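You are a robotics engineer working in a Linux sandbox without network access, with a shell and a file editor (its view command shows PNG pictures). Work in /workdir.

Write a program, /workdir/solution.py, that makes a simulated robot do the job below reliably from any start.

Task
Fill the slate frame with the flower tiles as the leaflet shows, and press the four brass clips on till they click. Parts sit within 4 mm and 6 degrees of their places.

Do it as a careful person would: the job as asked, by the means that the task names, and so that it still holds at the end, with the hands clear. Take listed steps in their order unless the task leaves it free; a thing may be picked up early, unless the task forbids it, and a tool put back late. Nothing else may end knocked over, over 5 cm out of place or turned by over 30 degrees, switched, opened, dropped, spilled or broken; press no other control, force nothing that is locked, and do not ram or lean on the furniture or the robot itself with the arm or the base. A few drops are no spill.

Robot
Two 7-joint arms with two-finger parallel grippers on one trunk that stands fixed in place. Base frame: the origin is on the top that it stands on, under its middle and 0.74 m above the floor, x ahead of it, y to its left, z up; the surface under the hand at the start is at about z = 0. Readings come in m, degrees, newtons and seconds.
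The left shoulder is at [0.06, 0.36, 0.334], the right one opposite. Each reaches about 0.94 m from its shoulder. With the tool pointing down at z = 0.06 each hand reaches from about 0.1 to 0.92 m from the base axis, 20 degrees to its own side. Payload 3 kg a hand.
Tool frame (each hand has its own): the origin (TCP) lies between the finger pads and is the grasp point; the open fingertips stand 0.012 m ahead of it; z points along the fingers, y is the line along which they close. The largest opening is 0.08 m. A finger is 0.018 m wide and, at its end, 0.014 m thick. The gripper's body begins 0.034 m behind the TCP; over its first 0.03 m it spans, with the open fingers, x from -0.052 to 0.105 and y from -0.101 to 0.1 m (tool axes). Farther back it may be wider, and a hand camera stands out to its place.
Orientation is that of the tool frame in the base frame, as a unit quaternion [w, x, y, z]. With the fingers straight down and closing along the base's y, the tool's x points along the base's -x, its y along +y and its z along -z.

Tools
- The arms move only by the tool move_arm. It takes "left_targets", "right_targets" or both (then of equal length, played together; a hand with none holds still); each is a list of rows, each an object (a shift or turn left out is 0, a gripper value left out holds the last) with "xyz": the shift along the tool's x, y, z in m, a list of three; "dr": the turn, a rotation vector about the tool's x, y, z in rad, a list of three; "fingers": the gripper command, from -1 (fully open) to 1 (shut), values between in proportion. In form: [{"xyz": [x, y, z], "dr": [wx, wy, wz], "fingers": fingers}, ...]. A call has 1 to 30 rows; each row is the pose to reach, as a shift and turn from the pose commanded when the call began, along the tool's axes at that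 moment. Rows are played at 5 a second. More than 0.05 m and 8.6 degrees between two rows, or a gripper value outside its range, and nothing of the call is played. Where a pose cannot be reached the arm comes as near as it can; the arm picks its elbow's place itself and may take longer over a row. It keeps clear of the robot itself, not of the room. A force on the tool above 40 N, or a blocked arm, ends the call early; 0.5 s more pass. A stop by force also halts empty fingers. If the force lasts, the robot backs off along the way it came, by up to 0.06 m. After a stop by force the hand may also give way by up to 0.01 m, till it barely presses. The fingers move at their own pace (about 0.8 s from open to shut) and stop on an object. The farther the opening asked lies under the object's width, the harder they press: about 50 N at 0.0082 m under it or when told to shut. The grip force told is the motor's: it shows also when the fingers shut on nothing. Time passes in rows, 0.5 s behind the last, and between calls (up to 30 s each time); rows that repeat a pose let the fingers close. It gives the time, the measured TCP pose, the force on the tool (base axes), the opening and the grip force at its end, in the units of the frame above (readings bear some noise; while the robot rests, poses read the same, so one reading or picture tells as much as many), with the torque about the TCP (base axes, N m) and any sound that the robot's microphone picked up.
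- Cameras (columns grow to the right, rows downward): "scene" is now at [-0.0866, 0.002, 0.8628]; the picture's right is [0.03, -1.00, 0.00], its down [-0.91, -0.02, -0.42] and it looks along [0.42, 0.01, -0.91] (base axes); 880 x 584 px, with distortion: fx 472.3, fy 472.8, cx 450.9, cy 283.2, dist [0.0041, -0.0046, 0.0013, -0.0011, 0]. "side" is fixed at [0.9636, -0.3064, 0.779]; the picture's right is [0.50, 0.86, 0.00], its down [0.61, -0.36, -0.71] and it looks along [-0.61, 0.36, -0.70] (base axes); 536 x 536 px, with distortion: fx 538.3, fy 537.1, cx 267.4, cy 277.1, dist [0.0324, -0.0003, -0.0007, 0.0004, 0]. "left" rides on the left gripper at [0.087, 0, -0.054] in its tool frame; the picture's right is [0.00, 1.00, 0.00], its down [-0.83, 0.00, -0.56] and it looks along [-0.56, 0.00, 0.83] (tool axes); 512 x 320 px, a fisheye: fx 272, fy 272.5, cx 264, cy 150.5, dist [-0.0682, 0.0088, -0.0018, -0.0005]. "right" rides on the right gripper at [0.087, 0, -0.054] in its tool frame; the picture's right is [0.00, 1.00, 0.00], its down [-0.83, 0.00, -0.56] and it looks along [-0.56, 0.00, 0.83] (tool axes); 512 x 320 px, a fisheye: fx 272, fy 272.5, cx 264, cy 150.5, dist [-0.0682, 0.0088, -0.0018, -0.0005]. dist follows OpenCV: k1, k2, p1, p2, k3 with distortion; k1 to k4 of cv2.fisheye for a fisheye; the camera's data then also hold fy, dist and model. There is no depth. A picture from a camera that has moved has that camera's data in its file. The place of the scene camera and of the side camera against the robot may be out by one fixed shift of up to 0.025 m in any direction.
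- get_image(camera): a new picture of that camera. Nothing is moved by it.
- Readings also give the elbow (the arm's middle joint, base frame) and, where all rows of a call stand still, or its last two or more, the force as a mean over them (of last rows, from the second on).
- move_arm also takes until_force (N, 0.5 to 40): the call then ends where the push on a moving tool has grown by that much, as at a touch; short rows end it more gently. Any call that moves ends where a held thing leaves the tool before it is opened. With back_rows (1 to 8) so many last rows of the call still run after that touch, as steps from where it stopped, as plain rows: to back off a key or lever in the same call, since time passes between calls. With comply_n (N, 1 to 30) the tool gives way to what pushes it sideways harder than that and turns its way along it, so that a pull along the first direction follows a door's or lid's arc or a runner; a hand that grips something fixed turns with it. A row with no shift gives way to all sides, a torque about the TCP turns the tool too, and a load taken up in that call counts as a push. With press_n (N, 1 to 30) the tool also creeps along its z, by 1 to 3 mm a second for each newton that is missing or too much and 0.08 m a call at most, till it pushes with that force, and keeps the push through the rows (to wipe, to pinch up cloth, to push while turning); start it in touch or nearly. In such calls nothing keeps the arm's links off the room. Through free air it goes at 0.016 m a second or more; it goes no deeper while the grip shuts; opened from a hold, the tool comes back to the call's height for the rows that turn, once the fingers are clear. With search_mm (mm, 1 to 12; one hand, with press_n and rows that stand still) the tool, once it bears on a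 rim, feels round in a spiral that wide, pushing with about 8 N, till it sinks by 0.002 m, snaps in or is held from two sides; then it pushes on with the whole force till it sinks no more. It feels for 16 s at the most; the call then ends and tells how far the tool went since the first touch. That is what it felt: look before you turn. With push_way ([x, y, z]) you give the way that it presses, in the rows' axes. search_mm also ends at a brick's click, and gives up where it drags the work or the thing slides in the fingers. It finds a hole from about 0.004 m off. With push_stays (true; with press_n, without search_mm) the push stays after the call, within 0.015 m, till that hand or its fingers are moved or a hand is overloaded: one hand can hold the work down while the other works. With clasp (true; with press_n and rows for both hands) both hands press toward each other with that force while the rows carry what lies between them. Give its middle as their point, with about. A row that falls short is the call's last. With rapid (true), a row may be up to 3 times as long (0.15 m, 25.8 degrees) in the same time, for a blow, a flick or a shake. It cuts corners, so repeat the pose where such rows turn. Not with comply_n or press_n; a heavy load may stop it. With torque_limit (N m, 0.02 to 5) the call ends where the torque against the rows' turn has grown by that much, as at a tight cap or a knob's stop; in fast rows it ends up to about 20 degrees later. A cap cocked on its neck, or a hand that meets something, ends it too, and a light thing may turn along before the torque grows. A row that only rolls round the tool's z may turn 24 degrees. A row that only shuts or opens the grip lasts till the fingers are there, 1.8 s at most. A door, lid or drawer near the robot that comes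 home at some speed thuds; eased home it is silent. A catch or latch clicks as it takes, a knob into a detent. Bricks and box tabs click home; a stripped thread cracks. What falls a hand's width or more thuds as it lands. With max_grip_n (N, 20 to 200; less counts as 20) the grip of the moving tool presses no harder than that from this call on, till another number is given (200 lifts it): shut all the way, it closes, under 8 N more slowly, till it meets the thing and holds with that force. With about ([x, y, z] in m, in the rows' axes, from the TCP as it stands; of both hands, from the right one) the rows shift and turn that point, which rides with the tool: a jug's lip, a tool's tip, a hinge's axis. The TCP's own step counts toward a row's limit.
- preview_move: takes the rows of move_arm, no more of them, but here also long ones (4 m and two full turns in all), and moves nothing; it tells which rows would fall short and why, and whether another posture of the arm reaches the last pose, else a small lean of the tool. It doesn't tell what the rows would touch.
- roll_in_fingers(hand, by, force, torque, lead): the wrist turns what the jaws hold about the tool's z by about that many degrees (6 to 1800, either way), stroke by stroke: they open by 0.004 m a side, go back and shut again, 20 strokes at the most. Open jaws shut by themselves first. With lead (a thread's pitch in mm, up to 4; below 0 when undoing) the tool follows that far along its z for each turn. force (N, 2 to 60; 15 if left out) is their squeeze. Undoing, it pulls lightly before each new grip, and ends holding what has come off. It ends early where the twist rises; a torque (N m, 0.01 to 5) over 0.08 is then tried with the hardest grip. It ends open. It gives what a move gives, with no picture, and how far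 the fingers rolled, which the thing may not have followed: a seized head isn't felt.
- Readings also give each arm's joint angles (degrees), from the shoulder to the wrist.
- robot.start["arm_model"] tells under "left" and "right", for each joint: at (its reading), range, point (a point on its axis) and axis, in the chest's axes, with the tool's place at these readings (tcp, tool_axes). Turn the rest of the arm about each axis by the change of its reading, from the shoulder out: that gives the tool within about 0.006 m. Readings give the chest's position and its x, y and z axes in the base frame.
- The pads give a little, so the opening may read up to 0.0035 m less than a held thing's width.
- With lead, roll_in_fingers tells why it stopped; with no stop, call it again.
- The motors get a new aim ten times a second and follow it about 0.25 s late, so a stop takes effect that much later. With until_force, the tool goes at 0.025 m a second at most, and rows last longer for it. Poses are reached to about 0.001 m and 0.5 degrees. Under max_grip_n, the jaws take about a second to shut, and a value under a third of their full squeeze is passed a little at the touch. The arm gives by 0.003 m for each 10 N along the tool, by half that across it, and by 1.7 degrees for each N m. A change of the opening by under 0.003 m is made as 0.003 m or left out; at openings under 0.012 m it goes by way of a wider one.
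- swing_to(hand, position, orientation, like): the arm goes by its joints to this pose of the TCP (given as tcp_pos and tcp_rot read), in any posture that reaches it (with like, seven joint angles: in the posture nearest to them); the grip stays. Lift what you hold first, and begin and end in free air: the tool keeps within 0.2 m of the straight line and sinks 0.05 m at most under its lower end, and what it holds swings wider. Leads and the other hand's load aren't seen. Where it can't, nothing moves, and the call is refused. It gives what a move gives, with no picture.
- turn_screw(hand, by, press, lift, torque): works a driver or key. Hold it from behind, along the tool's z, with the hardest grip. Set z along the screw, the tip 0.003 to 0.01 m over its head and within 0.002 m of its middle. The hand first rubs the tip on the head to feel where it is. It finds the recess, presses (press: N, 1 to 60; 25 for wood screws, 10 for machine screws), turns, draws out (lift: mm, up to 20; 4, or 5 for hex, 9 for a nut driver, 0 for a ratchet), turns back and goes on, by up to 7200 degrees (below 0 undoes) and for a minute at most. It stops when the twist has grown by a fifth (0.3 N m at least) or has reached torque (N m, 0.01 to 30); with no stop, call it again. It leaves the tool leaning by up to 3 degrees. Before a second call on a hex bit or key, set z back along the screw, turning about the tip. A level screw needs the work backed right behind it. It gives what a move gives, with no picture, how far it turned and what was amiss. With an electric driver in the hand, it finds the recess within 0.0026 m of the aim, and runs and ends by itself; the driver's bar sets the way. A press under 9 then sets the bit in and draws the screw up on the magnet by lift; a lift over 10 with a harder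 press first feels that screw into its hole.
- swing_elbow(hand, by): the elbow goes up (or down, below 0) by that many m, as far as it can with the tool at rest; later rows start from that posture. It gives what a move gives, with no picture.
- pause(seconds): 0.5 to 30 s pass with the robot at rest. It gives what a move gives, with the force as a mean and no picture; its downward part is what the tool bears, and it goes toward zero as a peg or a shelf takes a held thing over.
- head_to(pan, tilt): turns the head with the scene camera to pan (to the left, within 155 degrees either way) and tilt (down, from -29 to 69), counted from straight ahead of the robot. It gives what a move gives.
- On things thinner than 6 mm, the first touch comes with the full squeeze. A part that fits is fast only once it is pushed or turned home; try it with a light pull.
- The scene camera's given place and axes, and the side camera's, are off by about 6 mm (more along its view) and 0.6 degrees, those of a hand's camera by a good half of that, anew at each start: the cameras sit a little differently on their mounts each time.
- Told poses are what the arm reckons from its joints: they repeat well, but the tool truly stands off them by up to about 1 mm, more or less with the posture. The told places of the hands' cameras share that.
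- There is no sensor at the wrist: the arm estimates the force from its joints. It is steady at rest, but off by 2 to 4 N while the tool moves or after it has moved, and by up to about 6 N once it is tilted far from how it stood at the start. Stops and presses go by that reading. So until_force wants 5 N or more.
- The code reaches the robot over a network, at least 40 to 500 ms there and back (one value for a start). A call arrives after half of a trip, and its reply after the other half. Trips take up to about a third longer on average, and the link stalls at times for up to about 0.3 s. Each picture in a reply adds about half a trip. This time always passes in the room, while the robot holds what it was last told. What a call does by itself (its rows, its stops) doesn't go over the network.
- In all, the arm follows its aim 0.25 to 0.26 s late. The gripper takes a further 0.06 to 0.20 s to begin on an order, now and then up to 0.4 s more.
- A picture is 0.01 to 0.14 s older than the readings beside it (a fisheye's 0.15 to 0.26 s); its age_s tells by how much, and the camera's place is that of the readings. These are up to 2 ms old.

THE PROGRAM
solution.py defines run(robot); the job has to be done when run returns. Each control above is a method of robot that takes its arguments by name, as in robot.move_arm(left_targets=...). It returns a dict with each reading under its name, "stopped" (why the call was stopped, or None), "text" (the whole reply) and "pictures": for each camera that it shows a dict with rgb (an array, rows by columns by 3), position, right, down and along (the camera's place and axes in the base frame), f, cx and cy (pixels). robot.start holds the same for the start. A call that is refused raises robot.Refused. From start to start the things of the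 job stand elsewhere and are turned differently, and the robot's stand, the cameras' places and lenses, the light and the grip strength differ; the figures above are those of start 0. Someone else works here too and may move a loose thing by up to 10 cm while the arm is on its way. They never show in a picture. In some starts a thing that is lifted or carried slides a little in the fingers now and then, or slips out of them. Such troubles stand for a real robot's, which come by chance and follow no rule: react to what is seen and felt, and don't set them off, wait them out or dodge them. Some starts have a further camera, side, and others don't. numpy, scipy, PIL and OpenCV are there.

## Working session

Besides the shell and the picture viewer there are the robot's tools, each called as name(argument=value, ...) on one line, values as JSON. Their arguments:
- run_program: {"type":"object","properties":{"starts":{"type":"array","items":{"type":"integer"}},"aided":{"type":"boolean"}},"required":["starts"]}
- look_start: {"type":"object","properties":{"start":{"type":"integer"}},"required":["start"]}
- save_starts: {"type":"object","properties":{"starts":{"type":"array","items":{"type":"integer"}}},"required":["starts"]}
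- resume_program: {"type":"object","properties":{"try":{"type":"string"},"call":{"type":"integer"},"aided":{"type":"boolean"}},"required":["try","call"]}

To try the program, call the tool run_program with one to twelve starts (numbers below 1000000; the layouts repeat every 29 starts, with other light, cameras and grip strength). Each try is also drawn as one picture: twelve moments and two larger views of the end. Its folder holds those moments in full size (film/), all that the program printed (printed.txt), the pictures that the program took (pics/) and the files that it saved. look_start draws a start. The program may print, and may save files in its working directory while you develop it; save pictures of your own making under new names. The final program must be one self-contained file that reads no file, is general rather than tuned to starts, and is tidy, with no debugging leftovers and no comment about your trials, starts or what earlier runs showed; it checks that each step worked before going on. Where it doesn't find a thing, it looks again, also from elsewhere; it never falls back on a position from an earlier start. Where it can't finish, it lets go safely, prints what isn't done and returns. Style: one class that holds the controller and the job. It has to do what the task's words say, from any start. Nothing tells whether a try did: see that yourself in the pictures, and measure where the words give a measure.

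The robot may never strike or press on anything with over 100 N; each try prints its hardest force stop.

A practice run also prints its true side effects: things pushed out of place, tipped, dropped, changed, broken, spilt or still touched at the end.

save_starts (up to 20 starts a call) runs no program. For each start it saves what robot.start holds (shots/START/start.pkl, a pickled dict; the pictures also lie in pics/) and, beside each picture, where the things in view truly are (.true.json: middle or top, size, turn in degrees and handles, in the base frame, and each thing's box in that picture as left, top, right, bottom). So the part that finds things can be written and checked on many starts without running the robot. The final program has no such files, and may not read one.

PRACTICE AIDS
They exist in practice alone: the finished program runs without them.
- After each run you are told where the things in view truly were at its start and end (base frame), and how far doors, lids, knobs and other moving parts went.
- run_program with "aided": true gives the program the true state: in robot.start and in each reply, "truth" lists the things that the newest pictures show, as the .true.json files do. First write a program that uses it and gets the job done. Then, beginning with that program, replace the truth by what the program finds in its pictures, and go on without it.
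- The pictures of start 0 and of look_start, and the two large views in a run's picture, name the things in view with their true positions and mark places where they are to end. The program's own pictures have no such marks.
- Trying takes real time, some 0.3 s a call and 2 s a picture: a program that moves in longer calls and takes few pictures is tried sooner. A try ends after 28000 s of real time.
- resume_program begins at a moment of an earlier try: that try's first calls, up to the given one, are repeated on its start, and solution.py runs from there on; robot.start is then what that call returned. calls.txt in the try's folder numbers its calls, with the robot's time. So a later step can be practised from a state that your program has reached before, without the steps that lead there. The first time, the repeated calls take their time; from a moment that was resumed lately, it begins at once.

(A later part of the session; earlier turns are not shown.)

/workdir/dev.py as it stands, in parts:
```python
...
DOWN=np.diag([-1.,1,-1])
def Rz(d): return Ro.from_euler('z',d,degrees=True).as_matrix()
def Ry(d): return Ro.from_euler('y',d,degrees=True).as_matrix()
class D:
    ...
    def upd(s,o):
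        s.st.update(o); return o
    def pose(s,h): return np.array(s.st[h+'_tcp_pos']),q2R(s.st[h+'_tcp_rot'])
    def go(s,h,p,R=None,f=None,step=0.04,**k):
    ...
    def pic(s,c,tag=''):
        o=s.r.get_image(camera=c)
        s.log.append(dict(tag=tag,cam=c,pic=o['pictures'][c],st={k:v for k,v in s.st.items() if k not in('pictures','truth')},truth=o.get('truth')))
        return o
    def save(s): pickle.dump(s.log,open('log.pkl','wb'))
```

View /workdir/v/a.png

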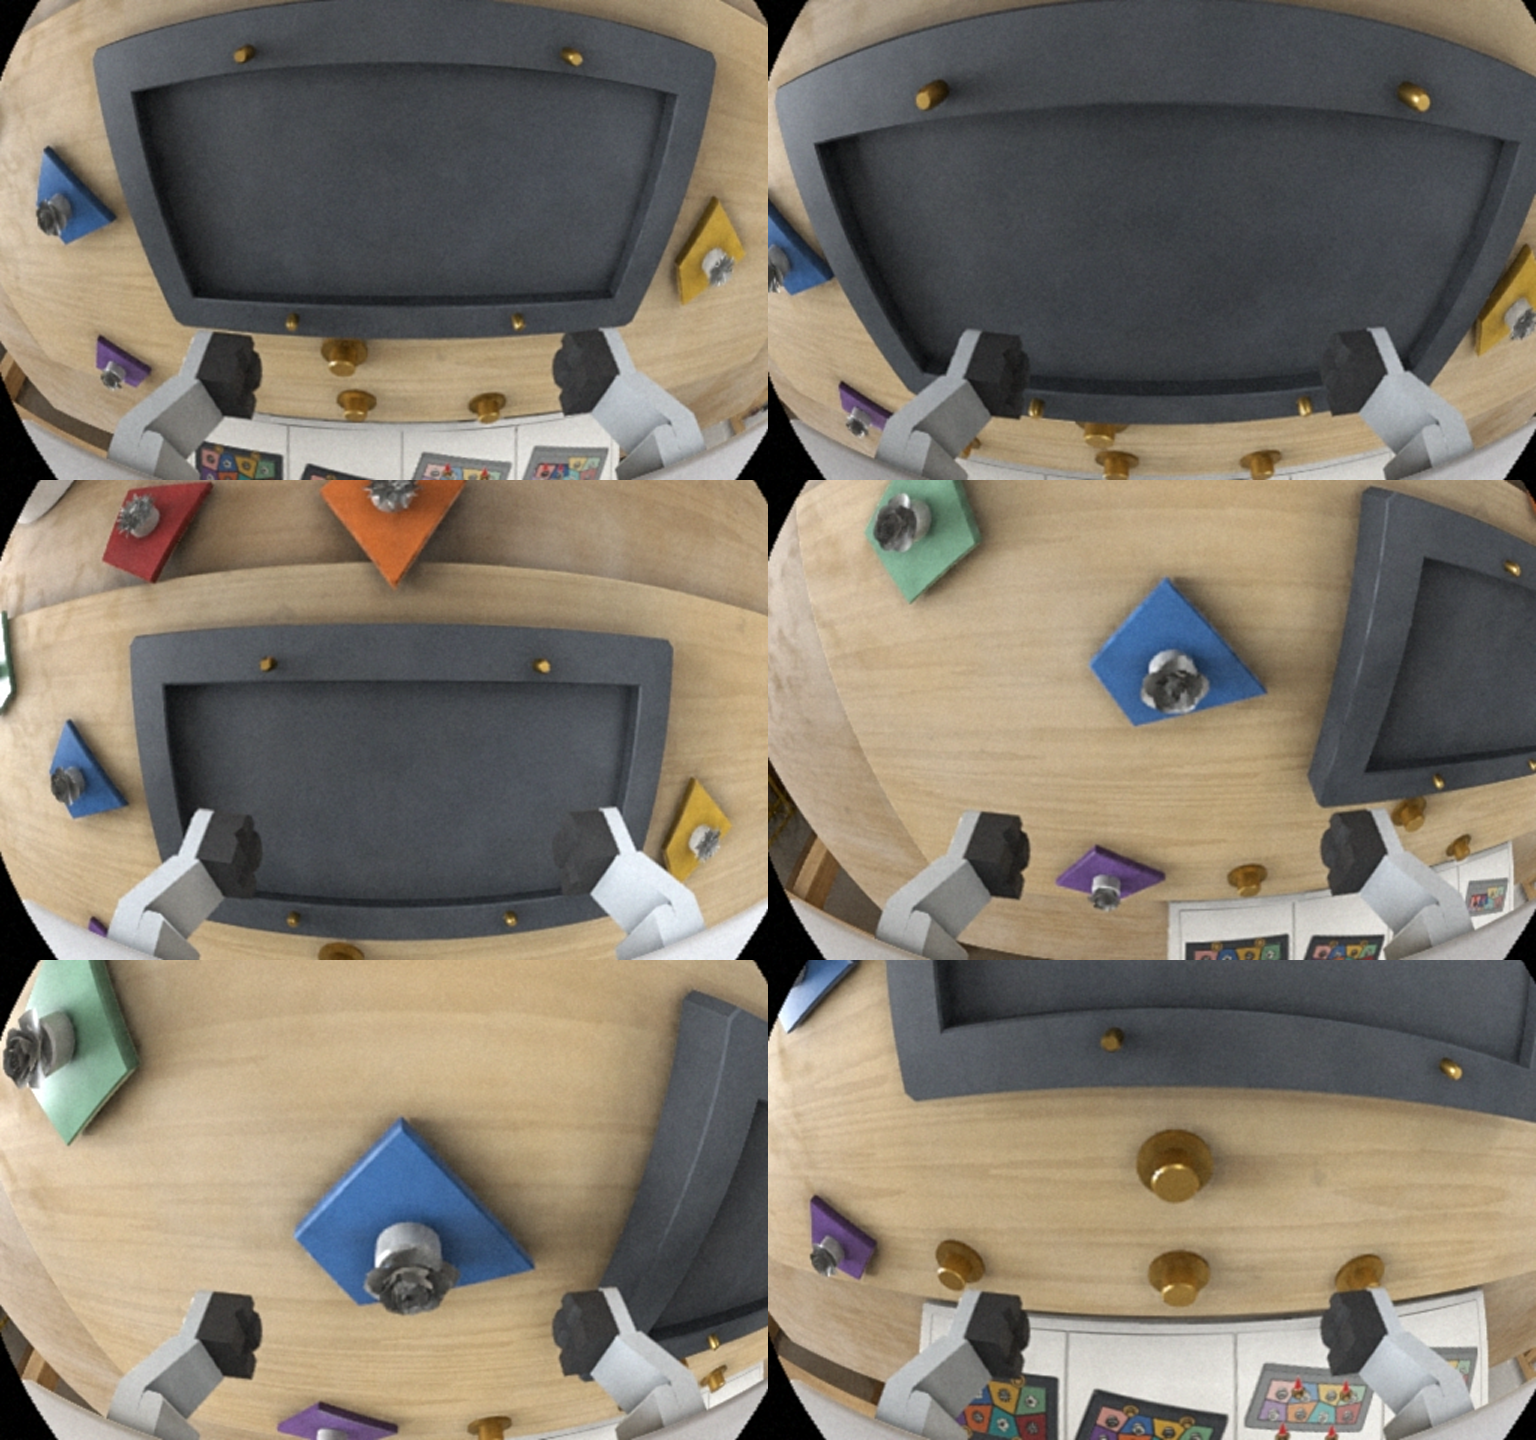

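View /workdir/v/b.png

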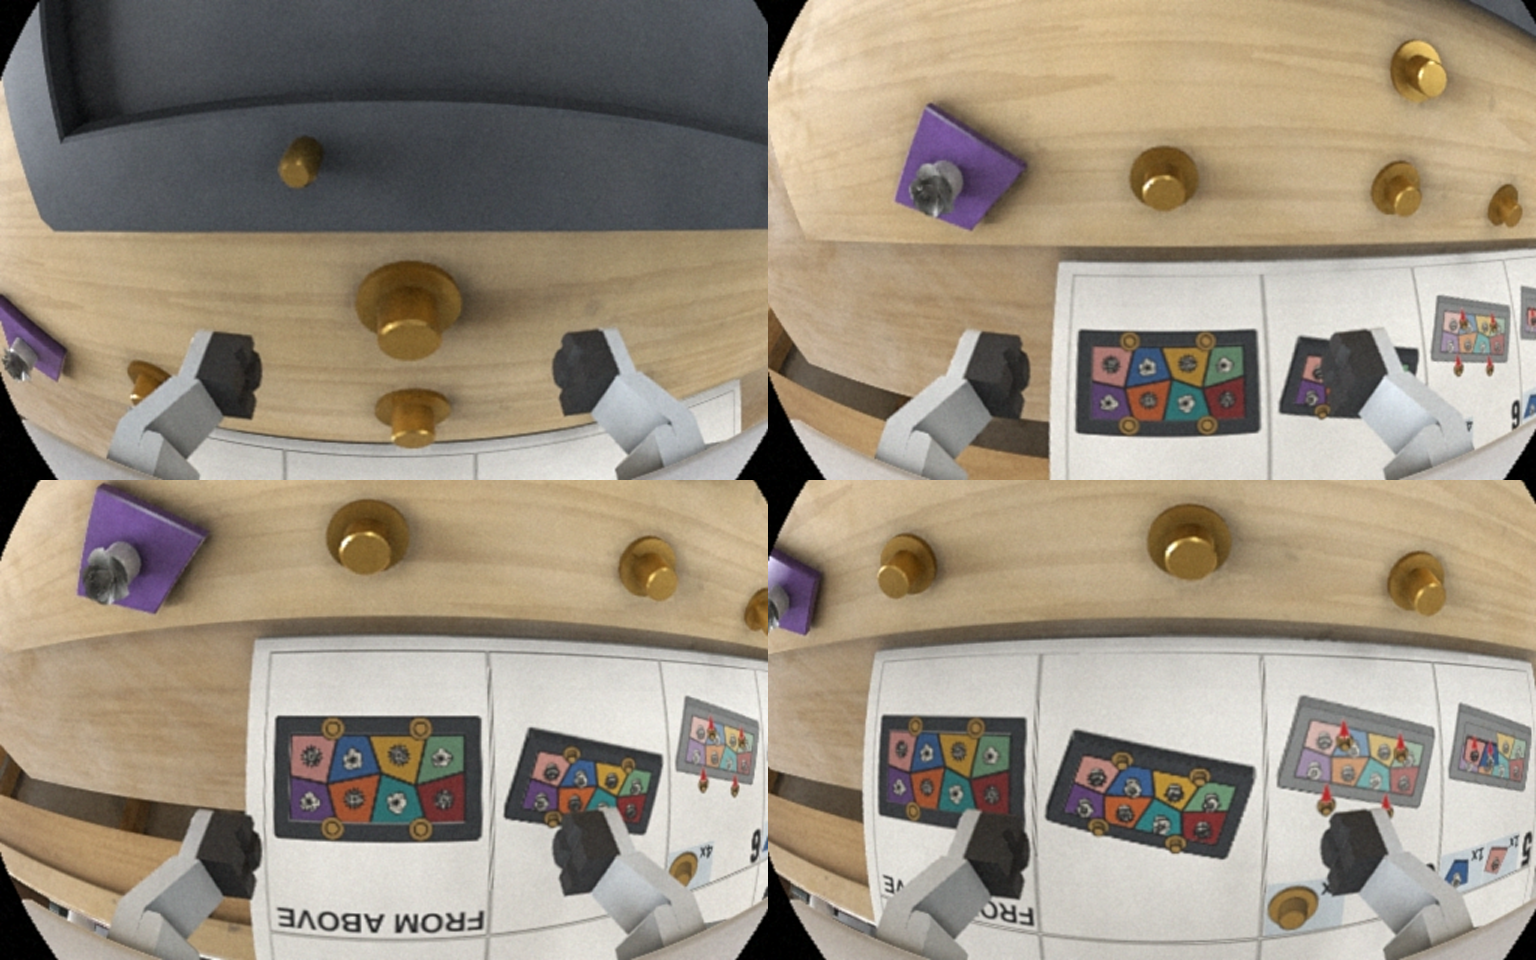

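View /workdir/runs/004_start0/film.png

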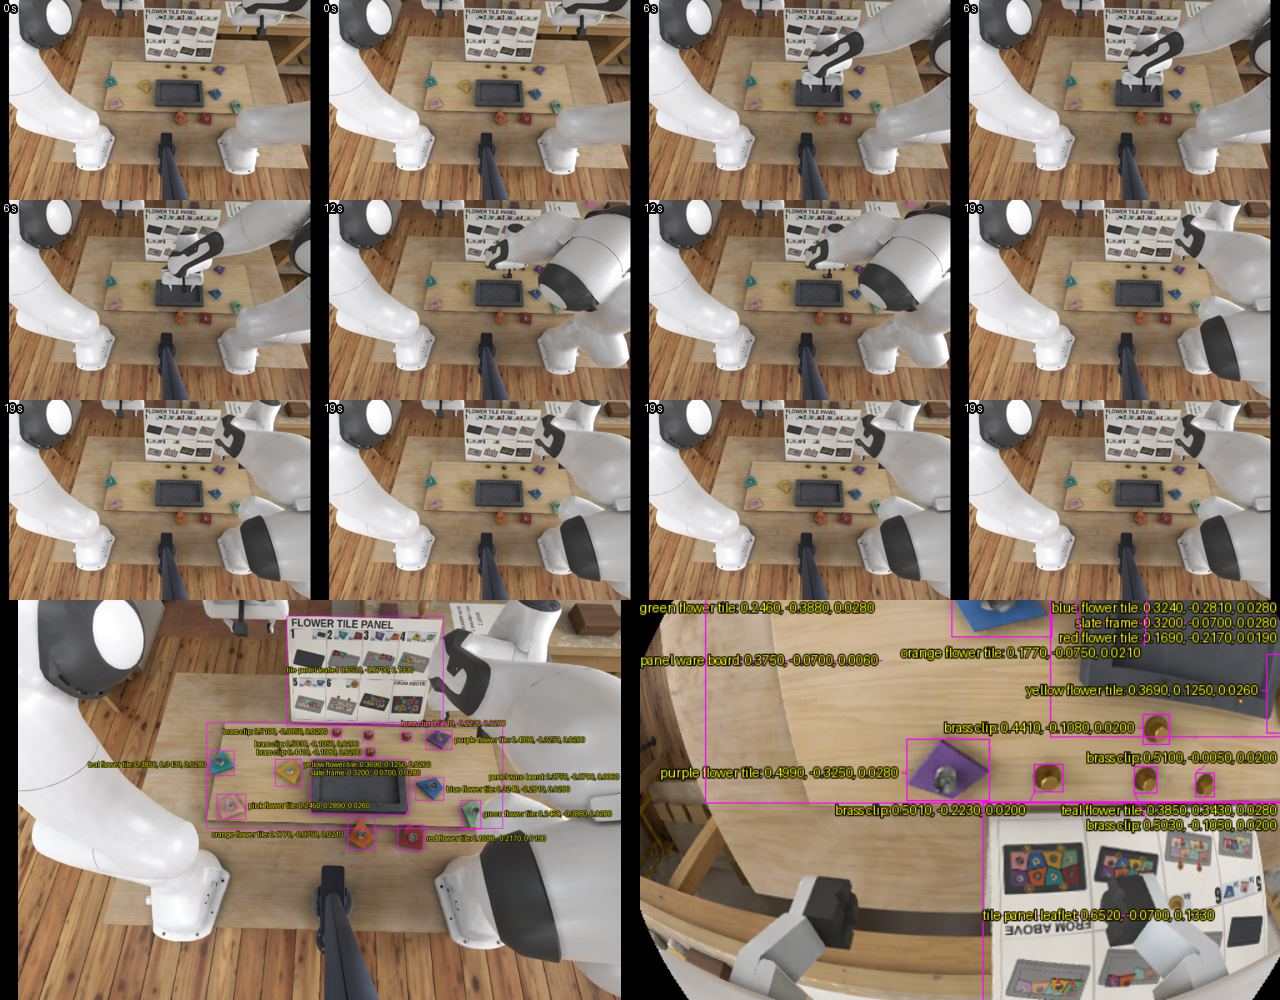

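```bash
cd /workdir; cat > kin.py <<'E'
import numpy as np
from scipy.spatial.transform import Rotation as Ro
def rot(w):
    t=np.sqrt(w@w)
    if t<1e-12: return np.eye(3)
    x,y,z=w/t; K=np.array([[0,-z,y],[z,0,-x],[-y,x,0]])
    return np.eye(3)+np.sin(t)*K+(1-np.cos(t))*K@K
class Arm:
    def __init__(s,m,chest):
        s.q0=np.radians(m['at']); s.lim=np.radians(m['range'])
        s.pt=np.array(m['point'])+chest; s.ax=np.array(m['axis']); s.ax/=np.linalg.norm(s.ax,axis=1)[:,None]
        s.tcp=np.array(m['tcp'])+chest; s.R=np.array(m['tool_axes']).T
    def fk(s,q):
        R=np.eye(3); t=np.zeros(3); P=[];A=[]
        for i in range(7):
            P.append(R@s.pt[i]+t);A.append(R@s.ax[i])
            Q=rot(s.ax[i]*(q[i]-s.q0[i])); t=t+R@(s.pt[i]-Q@s.pt[i]); R=R@Q
        return R@s.tcp+t,R@s.R,np.array(P),np.array(A)
    def ik(s,p,R,q,it=60,m=0.03):
        q=np.array(q,float)
        for _ in range(it):
            a,B,P,A=s.fk(q)
            e=np.r_[p-a,0.3*Ro.from_matrix(R@B.T).as_rotvec()]
            if np.linalg.norm(e)<3e-4: return q
            J=np.vstack([np.cross(A,a-P).T,0.3*A.T])
            for k in range(3):
                dq=J.T@np.linalg.solve(J@J.T+1e-4*np.eye(6),e)
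                bad=((q<=s.lim[:,0]+m)&(dq<0))|((q>=s.lim[:,1]-m)&(dq>0))
                if not bad.any():break
                J[:,bad]=0
            dq*=min(1,0.4/max(1e-9,np.abs(dq).max()))
            q=np.clip(q+dq,s.lim[:,0]+m,s.lim[:,1]-m)
        return None
E
cat > t1.py <<'E'
from kin import *; from dev import *
d=pickle.load(open('shots/0/start.pkl','rb'))
A=Arm(d['arm_model']['right'],np.array(d['chest position']))
print(A.fk(np.radians([5.1,-46.4,6.6,164.0,5.2,62.1,7.3]))[:2])
rng=np.random.default_rng(0)
for p in [(0.193,-0.416),(0.178,-0.515),(0.195,-0.364),(0.246,-0.388),(0.169,-0.217)]:
  for z in (0.03,0.12):
    sol=[]
    for k in range(150):
        q=A.ik(np.r_[p,z],Rz(180)@DOWN,rng.uniform(A.lim[:,0],A.lim[:,1]))
        if q is not None: sol.append(q)
    sol=np.array(sol)
    E=np.array([A.fk(q)[2][3] for q in sol])
    o=np.argsort(-E[:,2])
    print(p,z,len(sol))
    for i in o[[0,len(o)//4,len(o)//2]]: print('   ',np.round(np.degrees(sol[i])),np.round(E[i],2),np.round(A.fk(sol[i])[2][5],2))
E
python3 t1.py
cat > solution.py <<'E'
import sys,time; sys.path.insert(0,'/workdir')
from dev import *
def run(robot):
    d=D(robot)
    d.go('right',[0.36,-0.36,0.14],DOWN)
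    p0,R0=d.pose('right')
    for p in [(0.193,-0.416),(0.178,-0.515),(0.246,-0.388),(0.169,-0.217),(0.16,-0.05)]:
      for yaw in (0,90,-90,170):
        R=Rz(yaw)@DOWN
        rows=[{'xyz':list(R0.T@(np.r_[p,z]-p0)),'dr':list(Ro.from_matrix(R0.T@R).as_rotvec())} for z in (0.14,0.05)]
        t=time.time()
        o=robot.preview_move(right_targets=rows)
        print(p,yaw,round(time.time()-t,2),o['text'])
    print(o)
E
```

```text
(array([ 0.34997292, -0.300417  ,  0.29881267]), array([[-0.99999136,  0.0010996 ,  0.00401055],
       [ 0.00108966,  0.99999637, -0.00247443],
       [-0.00401327, -0.00247005, -0.99998892]]))
(0.193, -0.416) 0.03 44
    [ -63.   12.   16.  172. -141.    5.  -86.] [ 0.15 -0.48  0.63] [ 0.2  -0.5   0.24]
    [ 18.  12. -16. 172. 141.   5.  41.] [ 0.21 -0.34  0.63] [ 0.26 -0.36  0.24]
    [ -55.   12.   11.  171. -146.    4.  -79.] [ 0.16 -0.47  0.63] [ 0.21 -0.5   0.24]
(0.193, -0.416) 0.12 23
    [ 15. -13. -29. 172. 162. -21.   3.] [ 0.07 -0.4   0.66] [ 0.28 -0.41  0.33]
    [ 119.   13. -151.  172. -162.  -21.  -49.] [ 0.09 -0.34  0.66] [ 0.25 -0.48  0.33]
    [-161.   14.  149.  172.  160.  -21.    7.] [ 0.07 -0.4   0.66] [ 0.28 -0.41  0.33]
(0.178, -0.515) 0.03 79
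    [  83.  -13. -161.  170. -118.    5. -140.] [ 0.07 -0.51  0.62] [ 0.11 -0.57  0.24]
    [ -71.   14.   -2.  166. -131.   -1. -121.] [ 0.11 -0.51  0.62] [ 0.13 -0.59  0.24]
    [-128.   17.   45.  172. -111.   13. -152.] [ 0.01 -0.51  0.62] [ 0.1  -0.56  0.24]
(0.178, -0.515) 0.12 25
    [ 14.  -8. -60. 163. 162. -22. -29.] [ 0.08 -0.43  0.65] [ 0.25 -0.56  0.33]
    [-120.   -8.   60.  162. -162.  -22.  -76.] [ 0.12 -0.39  0.65] [ 0.2  -0.6   0.33]
    [ 15.  -8. -61. 163. 162. -22. -29.] [ 0.08 -0.43  0.65] [ 0.26 -0.56  0.33]
(0.195, -0.364) 0.03 39
    [ 32.  12. -12. 172. 149.   5.  51.] [ 0.19 -0.3   0.63] [ 0.25 -0.3   0.24]
    [ 33.  12. -13. 172. 148.   5.  52.] [ 0.19 -0.3   0.63] [ 0.25 -0.29  0.24]
    [ 29.  12. -10. 172. 150.   4.  48.] [ 0.2  -0.3   0.63] [ 0.25 -0.3   0.24]Traceback (most recent call last):
  File "/workdir/t1.py", line 14, in <module>
    o=np.argsort(-E[:,2])
                  ~^^^^^
IndexError: too many indices for array: array is 1-dimensional, but 2 were indexed
```

run_program(starts=[0])

```text
start 0: the program ran to its end; ended at 3 s after 21 calls; force stops 0; side effects: none; picture: runs/005_start0/film.png
truly, at the start (base frame, m): slate frame middle [0.32, -0.07, 0.028], turned -90.0 degrees; green flower tile middle [0.246, -0.388, 0.028], turned 119.0 degrees; yellow flower tile middle [0.369, 0.125, 0.026], turned -125.0 degrees; blue flower tile middle [0.324, -0.281, 0.028], turned 29.0 degrees; pink flower tile middle [0.245, 0.289, 0.026], turned 37.0 degrees; red flower tile middle [0.169, -0.217, 0.019], turned -114.0 degrees; teal flower tile middle [0.385, 0.343, 0.028], turned -144.0 degrees; orange flower tile middle [0.177, -0.075, 0.021], turned 137.0 degrees; purple flower tile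 middle [0.499, -0.325, 0.028], turned 143.0 degrees; brass clip middle [0.441, -0.108, 0.02], turned -125.0 degrees; brass clip middle [0.51, -0.005, 0.02], turned -92.0 degrees; brass clip middle [0.501, -0.223, 0.02], turned 124.0 degrees; brass clip middle [0.503, -0.105, 0.02], turned -64.0 degrees; tile panel leaflet middle [0.652, -0.07, 0.133], turned -90.0 degrees; rubber stamp middle [0.848, -0.26, 0.179], turned -90.0 degrees; delivery note middle [0.883, -0.48, 0.14], its own corners [[0.809, -0.585, 0.14], [0.957, -0.585, 0.14], [0.957, -0.375, 0.14], [0.809, -0.375, 0.14]], 100% lying open
truly, at the end (base frame, m): slate frame middle [0.32, -0.07, 0.028], turned -90.0 degrees; green flower tile middle [0.246, -0.388, 0.028], turned 119.0 degrees; yellow flower tile middle [0.369, 0.125, 0.026], turned -125.0 degrees; blue flower tile middle [0.324, -0.281, 0.028], turned 29.0 degrees; pink flower tile middle [0.245, 0.289, 0.026], turned 37.0 degrees; red flower tile middle [0.169, -0.217, 0.019], turned -114.0 degrees; teal flower tile middle [0.385, 0.343, 0.028], turned -144.0 degrees; orange flower tile middle [0.177, -0.075, 0.021], turned 137.0 degrees; purple flower tile middle [0.499, -0.325, 0.028], turned 143.0 degrees; brass clip middle [0.441, -0.108, 0.02], turned -125.0 degrees; brass clip middle [0.51, -0.005, 0.02], turned -92.0 degrees; brass clip middle [0.501, -0.223, 0.02], turned 124.0 degrees; brass clip middle [0.503, -0.105, 0.02], turned -64.0 degrees; panel ware board middle [0.375, -0.07, 0.006], turned -90.0 degrees; tile panel leaflet middle [0.652, -0.07, 0.133], turned -90.0 degrees
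0.082 m and 62.0 degrees; no clear posture reaches the last pose from here; it does with the tool turned by [0.0, 15.0, 0.0] degrees about the base axes)
(0.246, -0.388) 170 0.27 right hand would fall short: row 1, 2 (row 1: the arm would meet the robot's body; short by 0.081 m and 118.0 degrees; another posture of the arm reaches the last pose)
(0.169, -0.217) 0 0.15 right hand would fall short: row 1, 2 (row 1: the arm would meet the robot's body; short by 0.194 m and 0.0 degrees; no clear posture reaches the last pose from here; it does with the tool turned by [-15.0, 0.0, 0.0] degrees about the base axes)
(0.169, -0.217) 90 0.2 right hand would fall short: row 1, 2 (row 1: the arm would meet the robot's body; short by 0.193 m and 73.0 degrees; no clear posture reaches the last pose from here; it does with the tool turned by [-15.0, 0.0, 0.0] degrees about the base axes)
(0.169, -0.217) -90 0.18 right hand would fall short: row 1, 2 (row 1: the arm would meet the robot's body; short by 0.194 m and 72.0 degrees; another posture of the arm reaches the last pose)
(0.169, -0.217) 170 0.28 right hand would fall short: row 1, 2 (row 1: the arm would meet the robot's body; short by 0.193 m and 138.0 degrees; no clear posture reaches the last pose from here; it does with the tool turned by [-9.0, 12.0, 0.0] degrees about the base axes)
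(0.16, -0.05) 0 0.19 right hand would fall short: row 1, 2 (row 1: the arm would meet the robot's body; short by 0.273 m and 0.0 degrees; another posture of the arm reaches the last pose)
(0.16, -0.05) 90 0.2 right hand would fall short: row 1, 2 (row 1: the arm would meet the robot's body; short by 0.273 m and 67.0 degrees; another posture of the arm reaches the last pose)
(0.16, -0.05) -90 0.2 right hand would fall short: row 1, 2 (row 1: the arm would meet the robot's body; short by 0.274 m and 66.0 degrees; another posture of the arm reaches the last pose)
(0.16, -0.05) 170 0.28 right hand would fall short: row 1, 2 (row 1: the arm would meet the robot's body; short by 0.272 m and 125.0 degrees; another posture of the arm reaches the last pose)
{'stopped': None, 'text': "right hand would fall short: row 1, 2 (row 1: the arm would meet the robot's body; short by 0.272 m and 125.0 degrees; another posture of the arm reaches the last pose)", 'right hand would fall short': "row 1, 2 (row 1: the arm would meet the robot's body; short by 0.272 m and 125.0 degrees; another posture of the arm reaches the last pose)", 'pictures': {}}
```

```bash
cd /workdir; sed -e 's/right hand would fall short://; s/degrees/d/g; s/the arm would meet the robot.s body/BODY/; s/no clear posture reaches the last pose from here; it does with the tool turned by/NOPOST/; s/about the base axes//; s/another posture of the arm reaches the last pose/OTHER/' runs/005_start0/printed.txt | head -14
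```

```text
right [ 0.36 -0.36  0.14] [0.3604, -0.3602, 0.1396] None []
(0.193, -0.416) 0 0.17  row 1, 2 (row 1: BODY; short by 0.139 m and 0.0 d; no clear posture reaches the last pose from here)
(0.193, -0.416) 90 0.2  row 1, 2 (row 1: BODY; short by 0.139 m and 71.0 d; no clear posture reaches the last pose from here)
(0.193, -0.416) -90 0.21  row 1, 2 (row 1: BODY; short by 0.14 m and 71.0 d; no clear posture reaches the last pose from here)
(0.193, -0.416) 170 0.26  row 1, 2 (row 1: BODY; short by 0.139 m and 134.0 d; NOPOST [3.0, 15.0, 0.0] d )
(0.178, -0.515) 0 0.15  row 1, 2 (row 1: joint 4 at its end (1 is at the shoulder); short by 0.19 m and 0.0 d; OTHER)
(0.178, -0.515) 90 0.18  row 1, 2 (row 1: BODY; short by 0.189 m and 72.0 d; OTHER)
(0.178, -0.515) -90 0.18  row 1, 2 (row 1: BODY; short by 0.189 m and 71.0 d; OTHER)
(0.178, -0.515) 170 0.27  row 1, 2 (row 1: BODY; short by 0.189 m and 135.0 d; OTHER)
(0.246, -0.388) 0 0.16  row 1, 2 (row 1: BODY; short by 0.082 m and 0.0 d; NOPOST [0.0, 30.0, 0.0] d )
(0.246, -0.388) 90 0.22  row 1, 2 (row 1: BODY; short by 0.082 m and 62.0 d; NOPOST [0.0, 15.0, 0.0] d )
(0.246, -0.388) -90 0.22  row 1, 2 (row 1: BODY; short by 0.082 m and 62.0 d; NOPOST [0.0, 15.0, 0.0] d )
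(0.246, -0.388) 170 0.27  row 1, 2 (row 1: BODY; short by 0.081 m and 118.0 d; OTHER)
(0.169, -0.217) 0 0.15  row 1, 2 (row 1: BODY; short by 0.194 m and 0.0 d; NOPOST [-15.0, 0.0, 0.0] d )
```

```bash
cd /workdir
cat > solution.py <<'E'
import sys,time; sys.path.insert(0,'/workdir')
from dev import *
def run(robot):
    d=D(robot)
    d.go('left',[0.45,0.45,0.33],DOWN)
    d.go('right',[0.40,-0.36,0.14],DOWN)
    p0,R0=d.pose('right')
    res=[]
    for b in (-30,30):
     for r in (0.135,0.16,0.19,0.22,0.25):
      for lean in (0,15,30,45):
       for yaw in range(-180,180,30):
        p=np.array([0.06,-0.36,0.035])+Rz(b)@[r,0,0]
        R=Rz(b+yaw)@Ry(lean)@DOWN
        rows=[{'xyz':list(R0.T@(p-p0)),'dr':list(Ro.from_matrix(R0.T@R).as_rotvec())}]
        o=robot.preview_move(right_targets=rows)
        res.append((b,r,lean,yaw,p,R,o['text']))
    pickle.dump(res,open('res.pkl','wb'))
E
```

```text
(no output)
```

run_program(starts=[0], aided=true)

```text
start 0: the program ran to its end; ended at 34 s after 482 calls; force stops 0; side effects: none; picture: runs/006_start0/film.png
truly, at the start (base frame, m): slate frame middle [0.32, -0.07, 0.028], turned -90.0 degrees; green flower tile middle [0.246, -0.388, 0.028], turned 119.0 degrees; yellow flower tile middle [0.369, 0.125, 0.026], turned -125.0 degrees; blue flower tile middle [0.324, -0.281, 0.028], turned 29.0 degrees; pink flower tile middle [0.245, 0.289, 0.026], turned 37.0 degrees; red flower tile middle [0.169, -0.217, 0.019], turned -114.0 degrees; teal flower tile middle [0.385, 0.343, 0.028], turned -144.0 degrees; orange flower tile middle [0.177, -0.075, 0.021], turned 137.0 degrees; purple flower tile middle [0.499, -0.325, 0.028], turned 143.0 degrees; brass clip middle [0.441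, -0.108, 0.02], turned -125.0 degrees; brass clip middle [0.51, -0.005, 0.02], turned -92.0 degrees; brass clip middle [0.501, -0.223, 0.02], turned 124.0 degrees; brass clip middle [0.503, -0.105, 0.02], turned -64.0 degrees; tile panel leaflet middle [0.652, -0.07, 0.133], turned -90.0 degrees; rubber stamp middle [0.848, -0.26, 0.179], turned -90.0 degrees; delivery note middle [0.883, -0.48, 0.14], its own corners [[0.809, -0.585, 0.14], [0.957, -0.585, 0.14], [0.957, -0.375, 0.14], [0.809, -0.375, 0.14]], 100% lying open
truly, at the end (base frame, m): slate frame middle [0.32, -0.07, 0.028], turned -90.0 degrees; green flower tile middle [0.246, -0.388, 0.028], turned 119.0 degrees; yellow flower tile middle [0.369, 0.125, 0.026], turned -125.0 degrees; blue flower tile middle [0.324, -0.281, 0.028], turned 29.0 degrees; pink flower tile middle [0.245, 0.289, 0.026], turned 37.0 degrees; red flower tile middle [0.169, -0.217, 0.019], turned -114.0 degrees; teal flower tile middle [0.385, 0.343, 0.028], turned -144.0 degrees; orange flower tile middle [0.177, -0.075, 0.021], turned 137.0 degrees; purple flower tile middle [0.499, -0.325, 0.028], turned 143.0 degrees; brass clip middle [0.441, -0.108, 0.02], turned -125.0 degrees; brass clip middle [0.51, -0.005, 0.02], turned -92.0 degrees; brass clip middle [0.501, -0.223, 0.02], turned 124.0 degrees; brass clip middle [0.503, -0.105, 0.02], turned -64.0 degrees; panel ware board middle [0.375, -0.07, 0.006], turned -90.0 degrees; tile panel leaflet middle [0.652, -0.07, 0.133], turned -90.0 degrees
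left [0.45 0.45 0.33] [0.4508, 0.4492, 0.3303] None []
right [ 0.4  -0.36  0.14] [0.3996, -0.36, 0.1398] None []
```

```bash
cd /workdir; python3 - <<'E'
import pickle,glob
res=pickle.load(open(sorted(glob.glob('runs/*/res.pkl'))[-1],'rb'))
T={}
for b,r,l,y,p,R,t in res:
    c='.' if 'no clear' in t else 'o' if 'another' in t else '?' if 'short' in t else 'X'
    T.setdefault((b,r),{}).setdefault(l,'');T[b,r][l]+=c
for k,v in T.items():print(k,v)
print(set(t for *_,t in res if 'short' not in t))
print([t for *_,t in res if 'short' in t and 'no clear' not in t and 'another' not in t][:3])
E
```

```text
(-30, 0.135) {0: '............', 15: '............', 30: '............', 45: '.....XXX....'}
(-30, 0.16) {0: 'oo.........o', 15: '............', 30: '....XXXX....', 45: '....XXXXX...'}
(-30, 0.19) {0: 'ooo.o..oo.oo', 15: '.o..oXXXo..o', 30: '....XXXXX...', 45: '....XXXXX...'}
(-30, 0.22) {0: 'oXXXXXXXXXXX', 15: 'oXXXXXXXXXXo', 30: '.XXXXXXXXXXX', 45: '..XXXXXXXX..'}
(-30, 0.25) {0: 'oXXXXXXXXXXX', 15: 'XXXXXXXXXXXX', 30: '.XXXXXXXXXXX', 45: '.XXXXXXXXXX.'}
(30, 0.135) {0: '............', 15: '............', 30: '............', 45: '............'}
(30, 0.16) {0: 'oo.........o', 15: '............', 30: '.....X.X....', 45: '....XXXXX...'}
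(30, 0.19) {0: 'oo.........o', 15: '....oX.Xo..o', 30: '....XXXXX...', 45: '....XXXXX...'}
(30, 0.22) {0: 'XXXXXXXXXXXX', 15: 'XXXXXXXXXXXo', 30: '..XXXXXXXX.X', 45: '...XXXXXXX..'}
(30, 0.25) {0: 'XXXXXXXXXXXX', 15: 'XXXXXXXXXXXX', 30: '.XXXXXXXXXXX', 45: '.XXXXXXXXXX.'}
{'every row is in reach'}
[]
```

```bash
cd /workdir
cat >> dev.py <<'E'
BASE={'left':np.array([.06,.36]),'right':np.array([.06,-.36])}
def polar(h,p):
    v=np.array(p[:2])-BASE[h]; return np.hypot(*v),np.degrees(np.arctan2(v[1],v[0]))
def wrap(a,c=0): return (a-c+180)%360-180+c
def fly(d,h,p,yaw,lean=0,f=None):
    p0,R0=d.pose(h); mid=45 if h=='right' else -45
    r0,b0=polar(h,p0); r1,b1=polar(h,p)
    y0=np.degrees(np.arctan2(-R0[0,1],R0[1,1])); l0=np.degrees(np.arcsin(R0[2,0]))
    y0=b0+wrap(y0-b0,mid); y1=b1+wrap(yaw-b1,mid)
    n=int(max(1,np.ceil(max(np.hypot(np.hypot(r1-r0,max(r0,r1)*np.radians(b1-b0)),p[2]-p0[2])/0.04,np.hypot(y1-y0,lean-l0)/8))))
    W=[]
    for i in range(1,n+1):
        t=i/n; r=r0+(r1-r0)*t; b=np.radians(b0+(b1-b0)*t)
        W.append((np.r_[BASE[h]+r*np.array([np.cos(b),np.sin(b)]),p0[2]+(p[2]-p0[2])*t],Rz(y0+(y1-y0)*t)@Ry(l0+(lean-l0)*t)@DOWN))
    while W:
        C,W=W[:30],W[30:]; p0,R0=d.pose(h)
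        rows=[{'xyz':list(R0.T@(a-p0)),'dr':list(Ro.from_matrix(R0.T@R).as_rotvec())} for a,R in C]
        if f is not None:
            for r in rows:r['fingers']=f
        t=d.r.preview_move(**{h+'_targets':rows})['text']
        if 'short' in t: print('SKIP',h,p,yaw,t); return False
        if not W and len(rows)<30: rows.append(rows[-1])
        o=d.upd(d.r.move_arm(**{h+'_targets':rows}))
        if o['stopped']: print('STOP',o['stopped'])
    return True
def truth(d,n):
    return [t for t in d.T if t['name'].startswith(n)]
E
cat > solution.py <<'E'
import sys,time; sys.path.insert(0,'/workdir')
from dev import *
PARK={'left':[0.36,0.62,0.30],'right':[0.36,-0.62,0.30]}
def run(robot):
    d=D(robot); d.T=robot.start['truth']
    for h in PARK:
        p,_=d.pose(h); d.go(h,[p[0],p[1],0.34]); fly(d,h,PARK[h],0)
    F=np.array(truth(d,'slate')[0]['centre'])
    jobs={'right':['blue','purple','pink','orange'],'left':['yellow','teal','red']} if F[1]<0 else {'right':['orange','blue'],'left':['green','teal']}
    for h in ('right','left'):
        s=1 if h=='right' else -1
        fly(d,h,[0.38,-0.3*s,0.2],0)
        for (dx,dy,z,yaw,lean) in [(0,0,.14,0,0),(0,0,.14,0,25),(0,0,.2,-50*s,0),(0,0,.14,45*s,-15),(0,0,.15,90*s,0),(0,0,.15,135*s,15),(0,0,.14,180*s,0),(0,0,.08,180*s,0),(0,.05,.08,90*s,0),(0,-.05,.08,90*s,0),(0,.05,.08,0,0),(0,-.05,.08,0,0)]:
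            if fly(d,h,[F[0]+dx,F[1]+dy,z],yaw,lean): d.pic(h,'frame')
        for n in jobs[h]:
            c=np.array(truth(d,n)[0]['centre']); r,b=polar(h,c)
            for psi in (-90,-30,30,90,150,200):
                if fly(d,h,[c[0],c[1],0.075],b+s*psi,0): d.pic(h,n)
        if h=='right':
            c=np.array(sorted(truth(d,'brass'),key=lambda t:t['centre'][0])[0]['centre'])
            for yaw in (30,0,-30):
                if fly(d,h,[c[0]-0.01,c[1],0.06],yaw,0): d.pic(h,'clip')
            L=np.array(truth(d,'tile panel')[0]['centre'])
            fly(d,h,[0.45,L[1]-0.15,0.12],0,0)
            for dy,z,l in ((-0.15,.11,-25),(-0.14,.105,-30),(-0.16,.11,-35)):
                if fly(d,h,[0.565,L[1]+dy,z],0,l): d.pic(h,'leaf')
            fly(d,h,[0.45,L[1]-0.15,0.12],0,0)
        fly(d,h,[0.38,-0.3*s,0.2],0); fly(d,h,PARK[h],0)
    d.pic('scene','scene')
    d.save()
E
```

```text
(no output)
```

run_program(starts=[26,7], aided=true)

```text
start 26: the program ran to its end; ended at 138 s after 173 calls; force stops 0; side effects: none; picture: runs/007_start26/film.png
truly, at the start (base frame, m): slate frame middle [0.32, -0.07, 0.028], turned -90.0 degrees; green flower tile middle [0.221, -0.411, 0.028], turned -53.0 degrees; yellow flower tile middle [0.404, 0.13, 0.026], turned 144.0 degrees; blue flower tile middle [0.363, -0.274, 0.028], turned 0.0 degrees; pink flower tile middle [0.261, 0.187, 0.026], turned 49.0 degrees; red flower tile middle [0.261, -0.278, 0.026], turned -110.0 degrees; teal flower tile middle [0.393, 0.297, 0.028], turned -127.0 degrees; orange flower tile middle [0.171, 0.088, 0.014], turned -66.0 degrees; purple flower tile middle [0.445, -0.373, 0.028], turned -141.0 degrees; brass clip middle [0.474, -0.155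, 0.02], turned 126.0 degrees; brass clip middle [0.501, -0.016, 0.02], turned -2.0 degrees; brass clip middle [0.476, -0.095, 0.02], turned 94.0 degrees; brass clip middle [0.489, -0.244, 0.02], turned 159.0 degrees; tile panel leaflet middle [0.652, -0.07, 0.133], turned -90.0 degrees; panel ware board middle [0.375, -0.07, 0.006], turned -90.0 degrees; rubber stamp middle [0.848, -0.26, 0.179], turned -90.0 degrees
truly, at the end (base frame, m): slate frame middle [0.32, -0.07, 0.028], turned -90.0 degrees; green flower tile middle [0.221, -0.411, 0.028], turned -53.0 degrees; yellow flower tile middle [0.404, 0.13, 0.026], turned 144.0 degrees; blue flower tile middle [0.363, -0.274, 0.028], turned 0.0 degrees; pink flower tile middle [0.261, 0.187, 0.026], turned 49.0 degrees; red flower tile middle [0.261, -0.278, 0.026], turned -110.0 degrees; teal flower tile middle [0.393, 0.297, 0.028], turned -127.0 degrees; orange flower tile middle [0.171, 0.088, 0.014], turned -66.0 degrees; purple flower tile middle [0.445, -0.373, 0.028], turned -141.0 degrees; brass clip middle [0.474, -0.155, 0.02], turned 126.0 degrees; brass clip middle [0.501, -0.016, 0.02], turned -2.0 degrees; brass clip middle [0.476, -0.095, 0.02], turned 94.0 degrees; brass clip middle [0.489, -0.244, 0.02], turned 159.0 degrees; panel ware board middle [0.375, -0.07, 0.006], turned -90.0 degrees; tile panel leaflet middle [0.652, -0.07, 0.133], turned -90.0 degrees
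row 23, 24, 25, 26, 27, 28, 29, 30 (row 23: joint 7 at its end (1 is at the shoulder); short by 0.002 m and 132.0 degrees; another posture of the arm reaches the last pose)
SKIP left [np.float64(0.393), np.float64(0.297), 0.075] -40.71312302279104 left hand would fall short: row 24, 25 (row 24: joint 7 at its end (1 is at the shoulder); short by 0.003 m and 134.0 degrees; another posture of the arm reaches the last pose)
SKIP left [np.float64(0.261), np.float64(-0.278), 0.075] 17.486878252381416 left hand would fall short: row 21, 22, 23, 24, 25, 26, 27, 28, 29 (row 21: joint 1, 2 at its end (1 is at the shoulder); short by 0.006 m and 2.0 degrees; another posture of the arm reaches the last pose)
SKIP left [np.float64(0.261), np.float64(-0.278), 0.075] -42.513121747618584 left hand would fall short: row 16, 17, 18, 19, 20, 21, 22 (row 16: joint 1, 2 at its end (1 is at the shoulder); short by 0.008 m and 2.0 degrees; another posture of the arm reaches the last pose)
SKIP left [np.float64(0.261), np.float64(-0.278), 0.075] -102.51312174761858 left hand would fall short: row 15, 16, 17, 18, 19, 20 (row 15: joint 1, 2 at its end (1 is at the shoulder); short by 0.025 m and 4.0 degrees; another posture of the arm reaches the last pose)
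SKIP left [np.float64(0.261), np.float64(-0.278), 0.075] -162.51312174761858 left hand would fall short: row 15, 16, 17, 18, 19, 20 (row 15: joint 1, 2 at its end (1 is at the shoulder); short by 0.025 m and 2.0 degrees; another posture of the arm reaches the last pose)
SKIP left [np.float64(0.261), np.float64(-0.278), 0.075] -222.51312174761858 left hand would fall short: row 15, 16, 17, 18, 19, 20 (row 15: joint 1, 2 at its end (1 is at the shoulder); short by 0.024 m and 0.0 degrees; another posture of the arm reaches the last pose)
SKIP left [np.float64(0.261), np.float64(-0.278), 0.075] -272.5131217476186 left hand would fall short: row 15, 16, 17, 18, 19, 20 (row 15: joint 1, 2 at its end (1 is at the shoulder); short by 0.024 m and 2.0 degrees; another posture of the arm reaches the last pose)
SKIP left [0.38, 0.3, 0.2] 0 left hand would fall short: row 24, 25, 26, 27 (row 24: joint 2, 7 at its end (1 is at the shoulder); short by 0.002 m and 110.0 degrees; another posture of the arm reaches the last pose)
SKIP left [0.36, 0.62, 0.3] 0 left hand would fall short: row 24, 25, 26, 27 (row 24: joint 2, 7 at its end (1 is at the shoulder); short by 0.008 m and 153.0 degrees; another posture of the arm reaches the last pose)

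start 7: the program ran to its end; ended at 115 s after 143 calls; force stops 2, the hardest at 40 N; side effects: none; picture: runs/007_start7/film.png
truly, at the start (base frame, m): slate frame middle [0.311, 0.117, 0.028], turned -91.0 degrees; green flower tile middle [0.201, -0.217, 0.028], turned 145.0 degrees; yellow flower tile middle [0.363, 0.311, 0.026], turned -126.0 degrees; blue flower tile middle [0.455, -0.036, 0.028], turned -117.0 degrees; pink flower tile middle [0.289, 0.439, 0.026], turned 26.0 degrees; red flower tile middle [0.159, -0.051, 0.019], turned -125.0 degrees; teal flower tile middle [0.435, 0.446, 0.028], turned -45.0 degrees; orange flower tile middle [0.224, 0.343, 0.026], turned 172.0 degrees; purple flower tile middle [0.383, -0.272, 0.028], turned 131.0 degrees; brass clip middle [0.496, 0.112, 0.02], turned -82.0 degrees; brass clip middle [0.431, 0.081, 0.02], turned -139.0 degrees; brass clip middle [0.504, 0.305, 0.02], turned -35.0 degrees; brass clip middle [0.502, 0.178, 0.02], turned -39.0 degrees; tile panel leaflet middle [0.657, 0.15, 0.133], turned -90.0 degrees; rubber stamp middle [0.848, -0.06, 0.179], turned -90.0 degrees; ink pad middle [0.888, 0.03, 0.147], turned 0.0 degrees
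truly, at the end (base frame, m): slate frame middle [0.311, 0.117, 0.028], turned -91.0 degrees; green flower tile middle [0.201, -0.217, 0.028], turned 145.0 degrees; yellow flower tile middle [0.363, 0.311, 0.026], turned -126.0 degrees; blue flower tile middle [0.455, -0.036, 0.028], turned -117.0 degrees; pink flower tile middle [0.289, 0.439, 0.026], turned 26.0 degrees; red flower tile middle [0.159, -0.051, 0.019], turned -125.0 degrees; teal flower tile middle [0.435, 0.446, 0.028], turned -45.0 degrees; orange flower tile middle [0.224, 0.343, 0.026], turned 172.0 degrees; purple flower tile middle [0.383, -0.272, 0.028], turned 131.0 degrees; brass clip middle [0.496, 0.112, 0.02], turned -82.0 degrees; brass clip middle [0.431, 0.081, 0.02], turned -139.0 degrees; brass clip middle [0.504, 0.305, 0.02], turned -35.0 degrees; brass clip middle [0.502, 0.178, 0.02], turned -39.0 degrees; panel ware board middle [0.366, 0.116, 0.006], turned -91.0 degrees; tile panel leaflet middle [0.657, 0.15, 0.133], turned -90.0 degrees; rubber stamp middle [0.848, -0.06, 0.179], turned -90.0 degrees
 9 (row 3: the arm would meet the other arm; short by 0.014 m and 1.0 degrees; another posture of the arm reaches the last pose)
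SKIP left [np.float64(0.201), np.float64(-0.217), 0.075] -46.26789623714616 left hand would fall short: row 3, 4, 5, 6, 7, 8, 9 (row 3: the arm would meet the other arm; short by 0.014 m and 2.0 degrees; no clear posture reaches the last pose from here; it does with the tool turned by [-10.0, 11.0, 0.0] degrees about the base axes)
SKIP left [np.float64(0.201), np.float64(-0.217), 0.075] -106.26789623714616 left hand would fall short: row 5, 6, 7, 8, 9, 10, 11, 12, 13, 14 (row 5: the arm would meet the other arm; short by 0.021 m and 8.0 degrees; another posture of the arm reaches the last pose)
SKIP left [np.float64(0.201), np.float64(-0.217), 0.075] -166.26789623714615 left hand would fall short: row 7, 8, 9, 10, 11, 12, 13, 14, 15, 16, 17, 18, 19, 20, 21 (row 7: the arm would meet the other arm; short by 0.013 m and 7.0 degrees; another posture of the arm reaches the last pose)
SKIP left [np.float64(0.201), np.float64(-0.217), 0.075] -226.26789623714615 left hand would fall short: row 9, 10, 11, 12, 13, 14, 15, 16, 17, 18, 19, 20, 21, 22, 23, 24, 25, 26, 27, 28, 29 (row 9: the arm would meet the other arm; short by 0.006 m and 5.0 degrees; no clear posture reaches the last pose from here; it does with the tool turned by [-15.0, 0.0, 0.0] degrees about the base axes)
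SKIP left [np.float64(0.201), np.float64(-0.217), 0.075] -276.26789623714615 left hand would fall short: row 11, 12, 13, 14, 15, 16, 17, 18, 19, 20, 21, 22, 23, 24, 25, 26, 27, 28, 29, 30 (row 11: the arm would meet the other arm; short by 0.008 m and 7.0 degrees; another posture of the arm reaches the last pose)
STOP stopped in row 3 (right hand): the force on the tool passed its limit at 40 N (the readings are from after the stop) (hand on the other arm); the commanded pose is now the measured one
STOP stopped in row 3 (right hand): the force on the tool passed its limit at 40 N (the readings are from after the stop); the commanded pose is now the measured one
SKIP left [0.38, 0.3, 0.2] 0 left hand would fall short: row 24 (row 24: joint 2, 7 at its end (1 is at the shoulder); short by 0.001 m and 86.0 degrees; another posture of the arm reaches the last pose)
SKIP left [0.36, 0.62, 0.3] 0 left hand would fall short: row 24 (row 24: joint 2, 7 at its end (1 is at the shoulder); short by 0.006 m and 135.0 degrees; another posture of the arm reaches the last pose)
```

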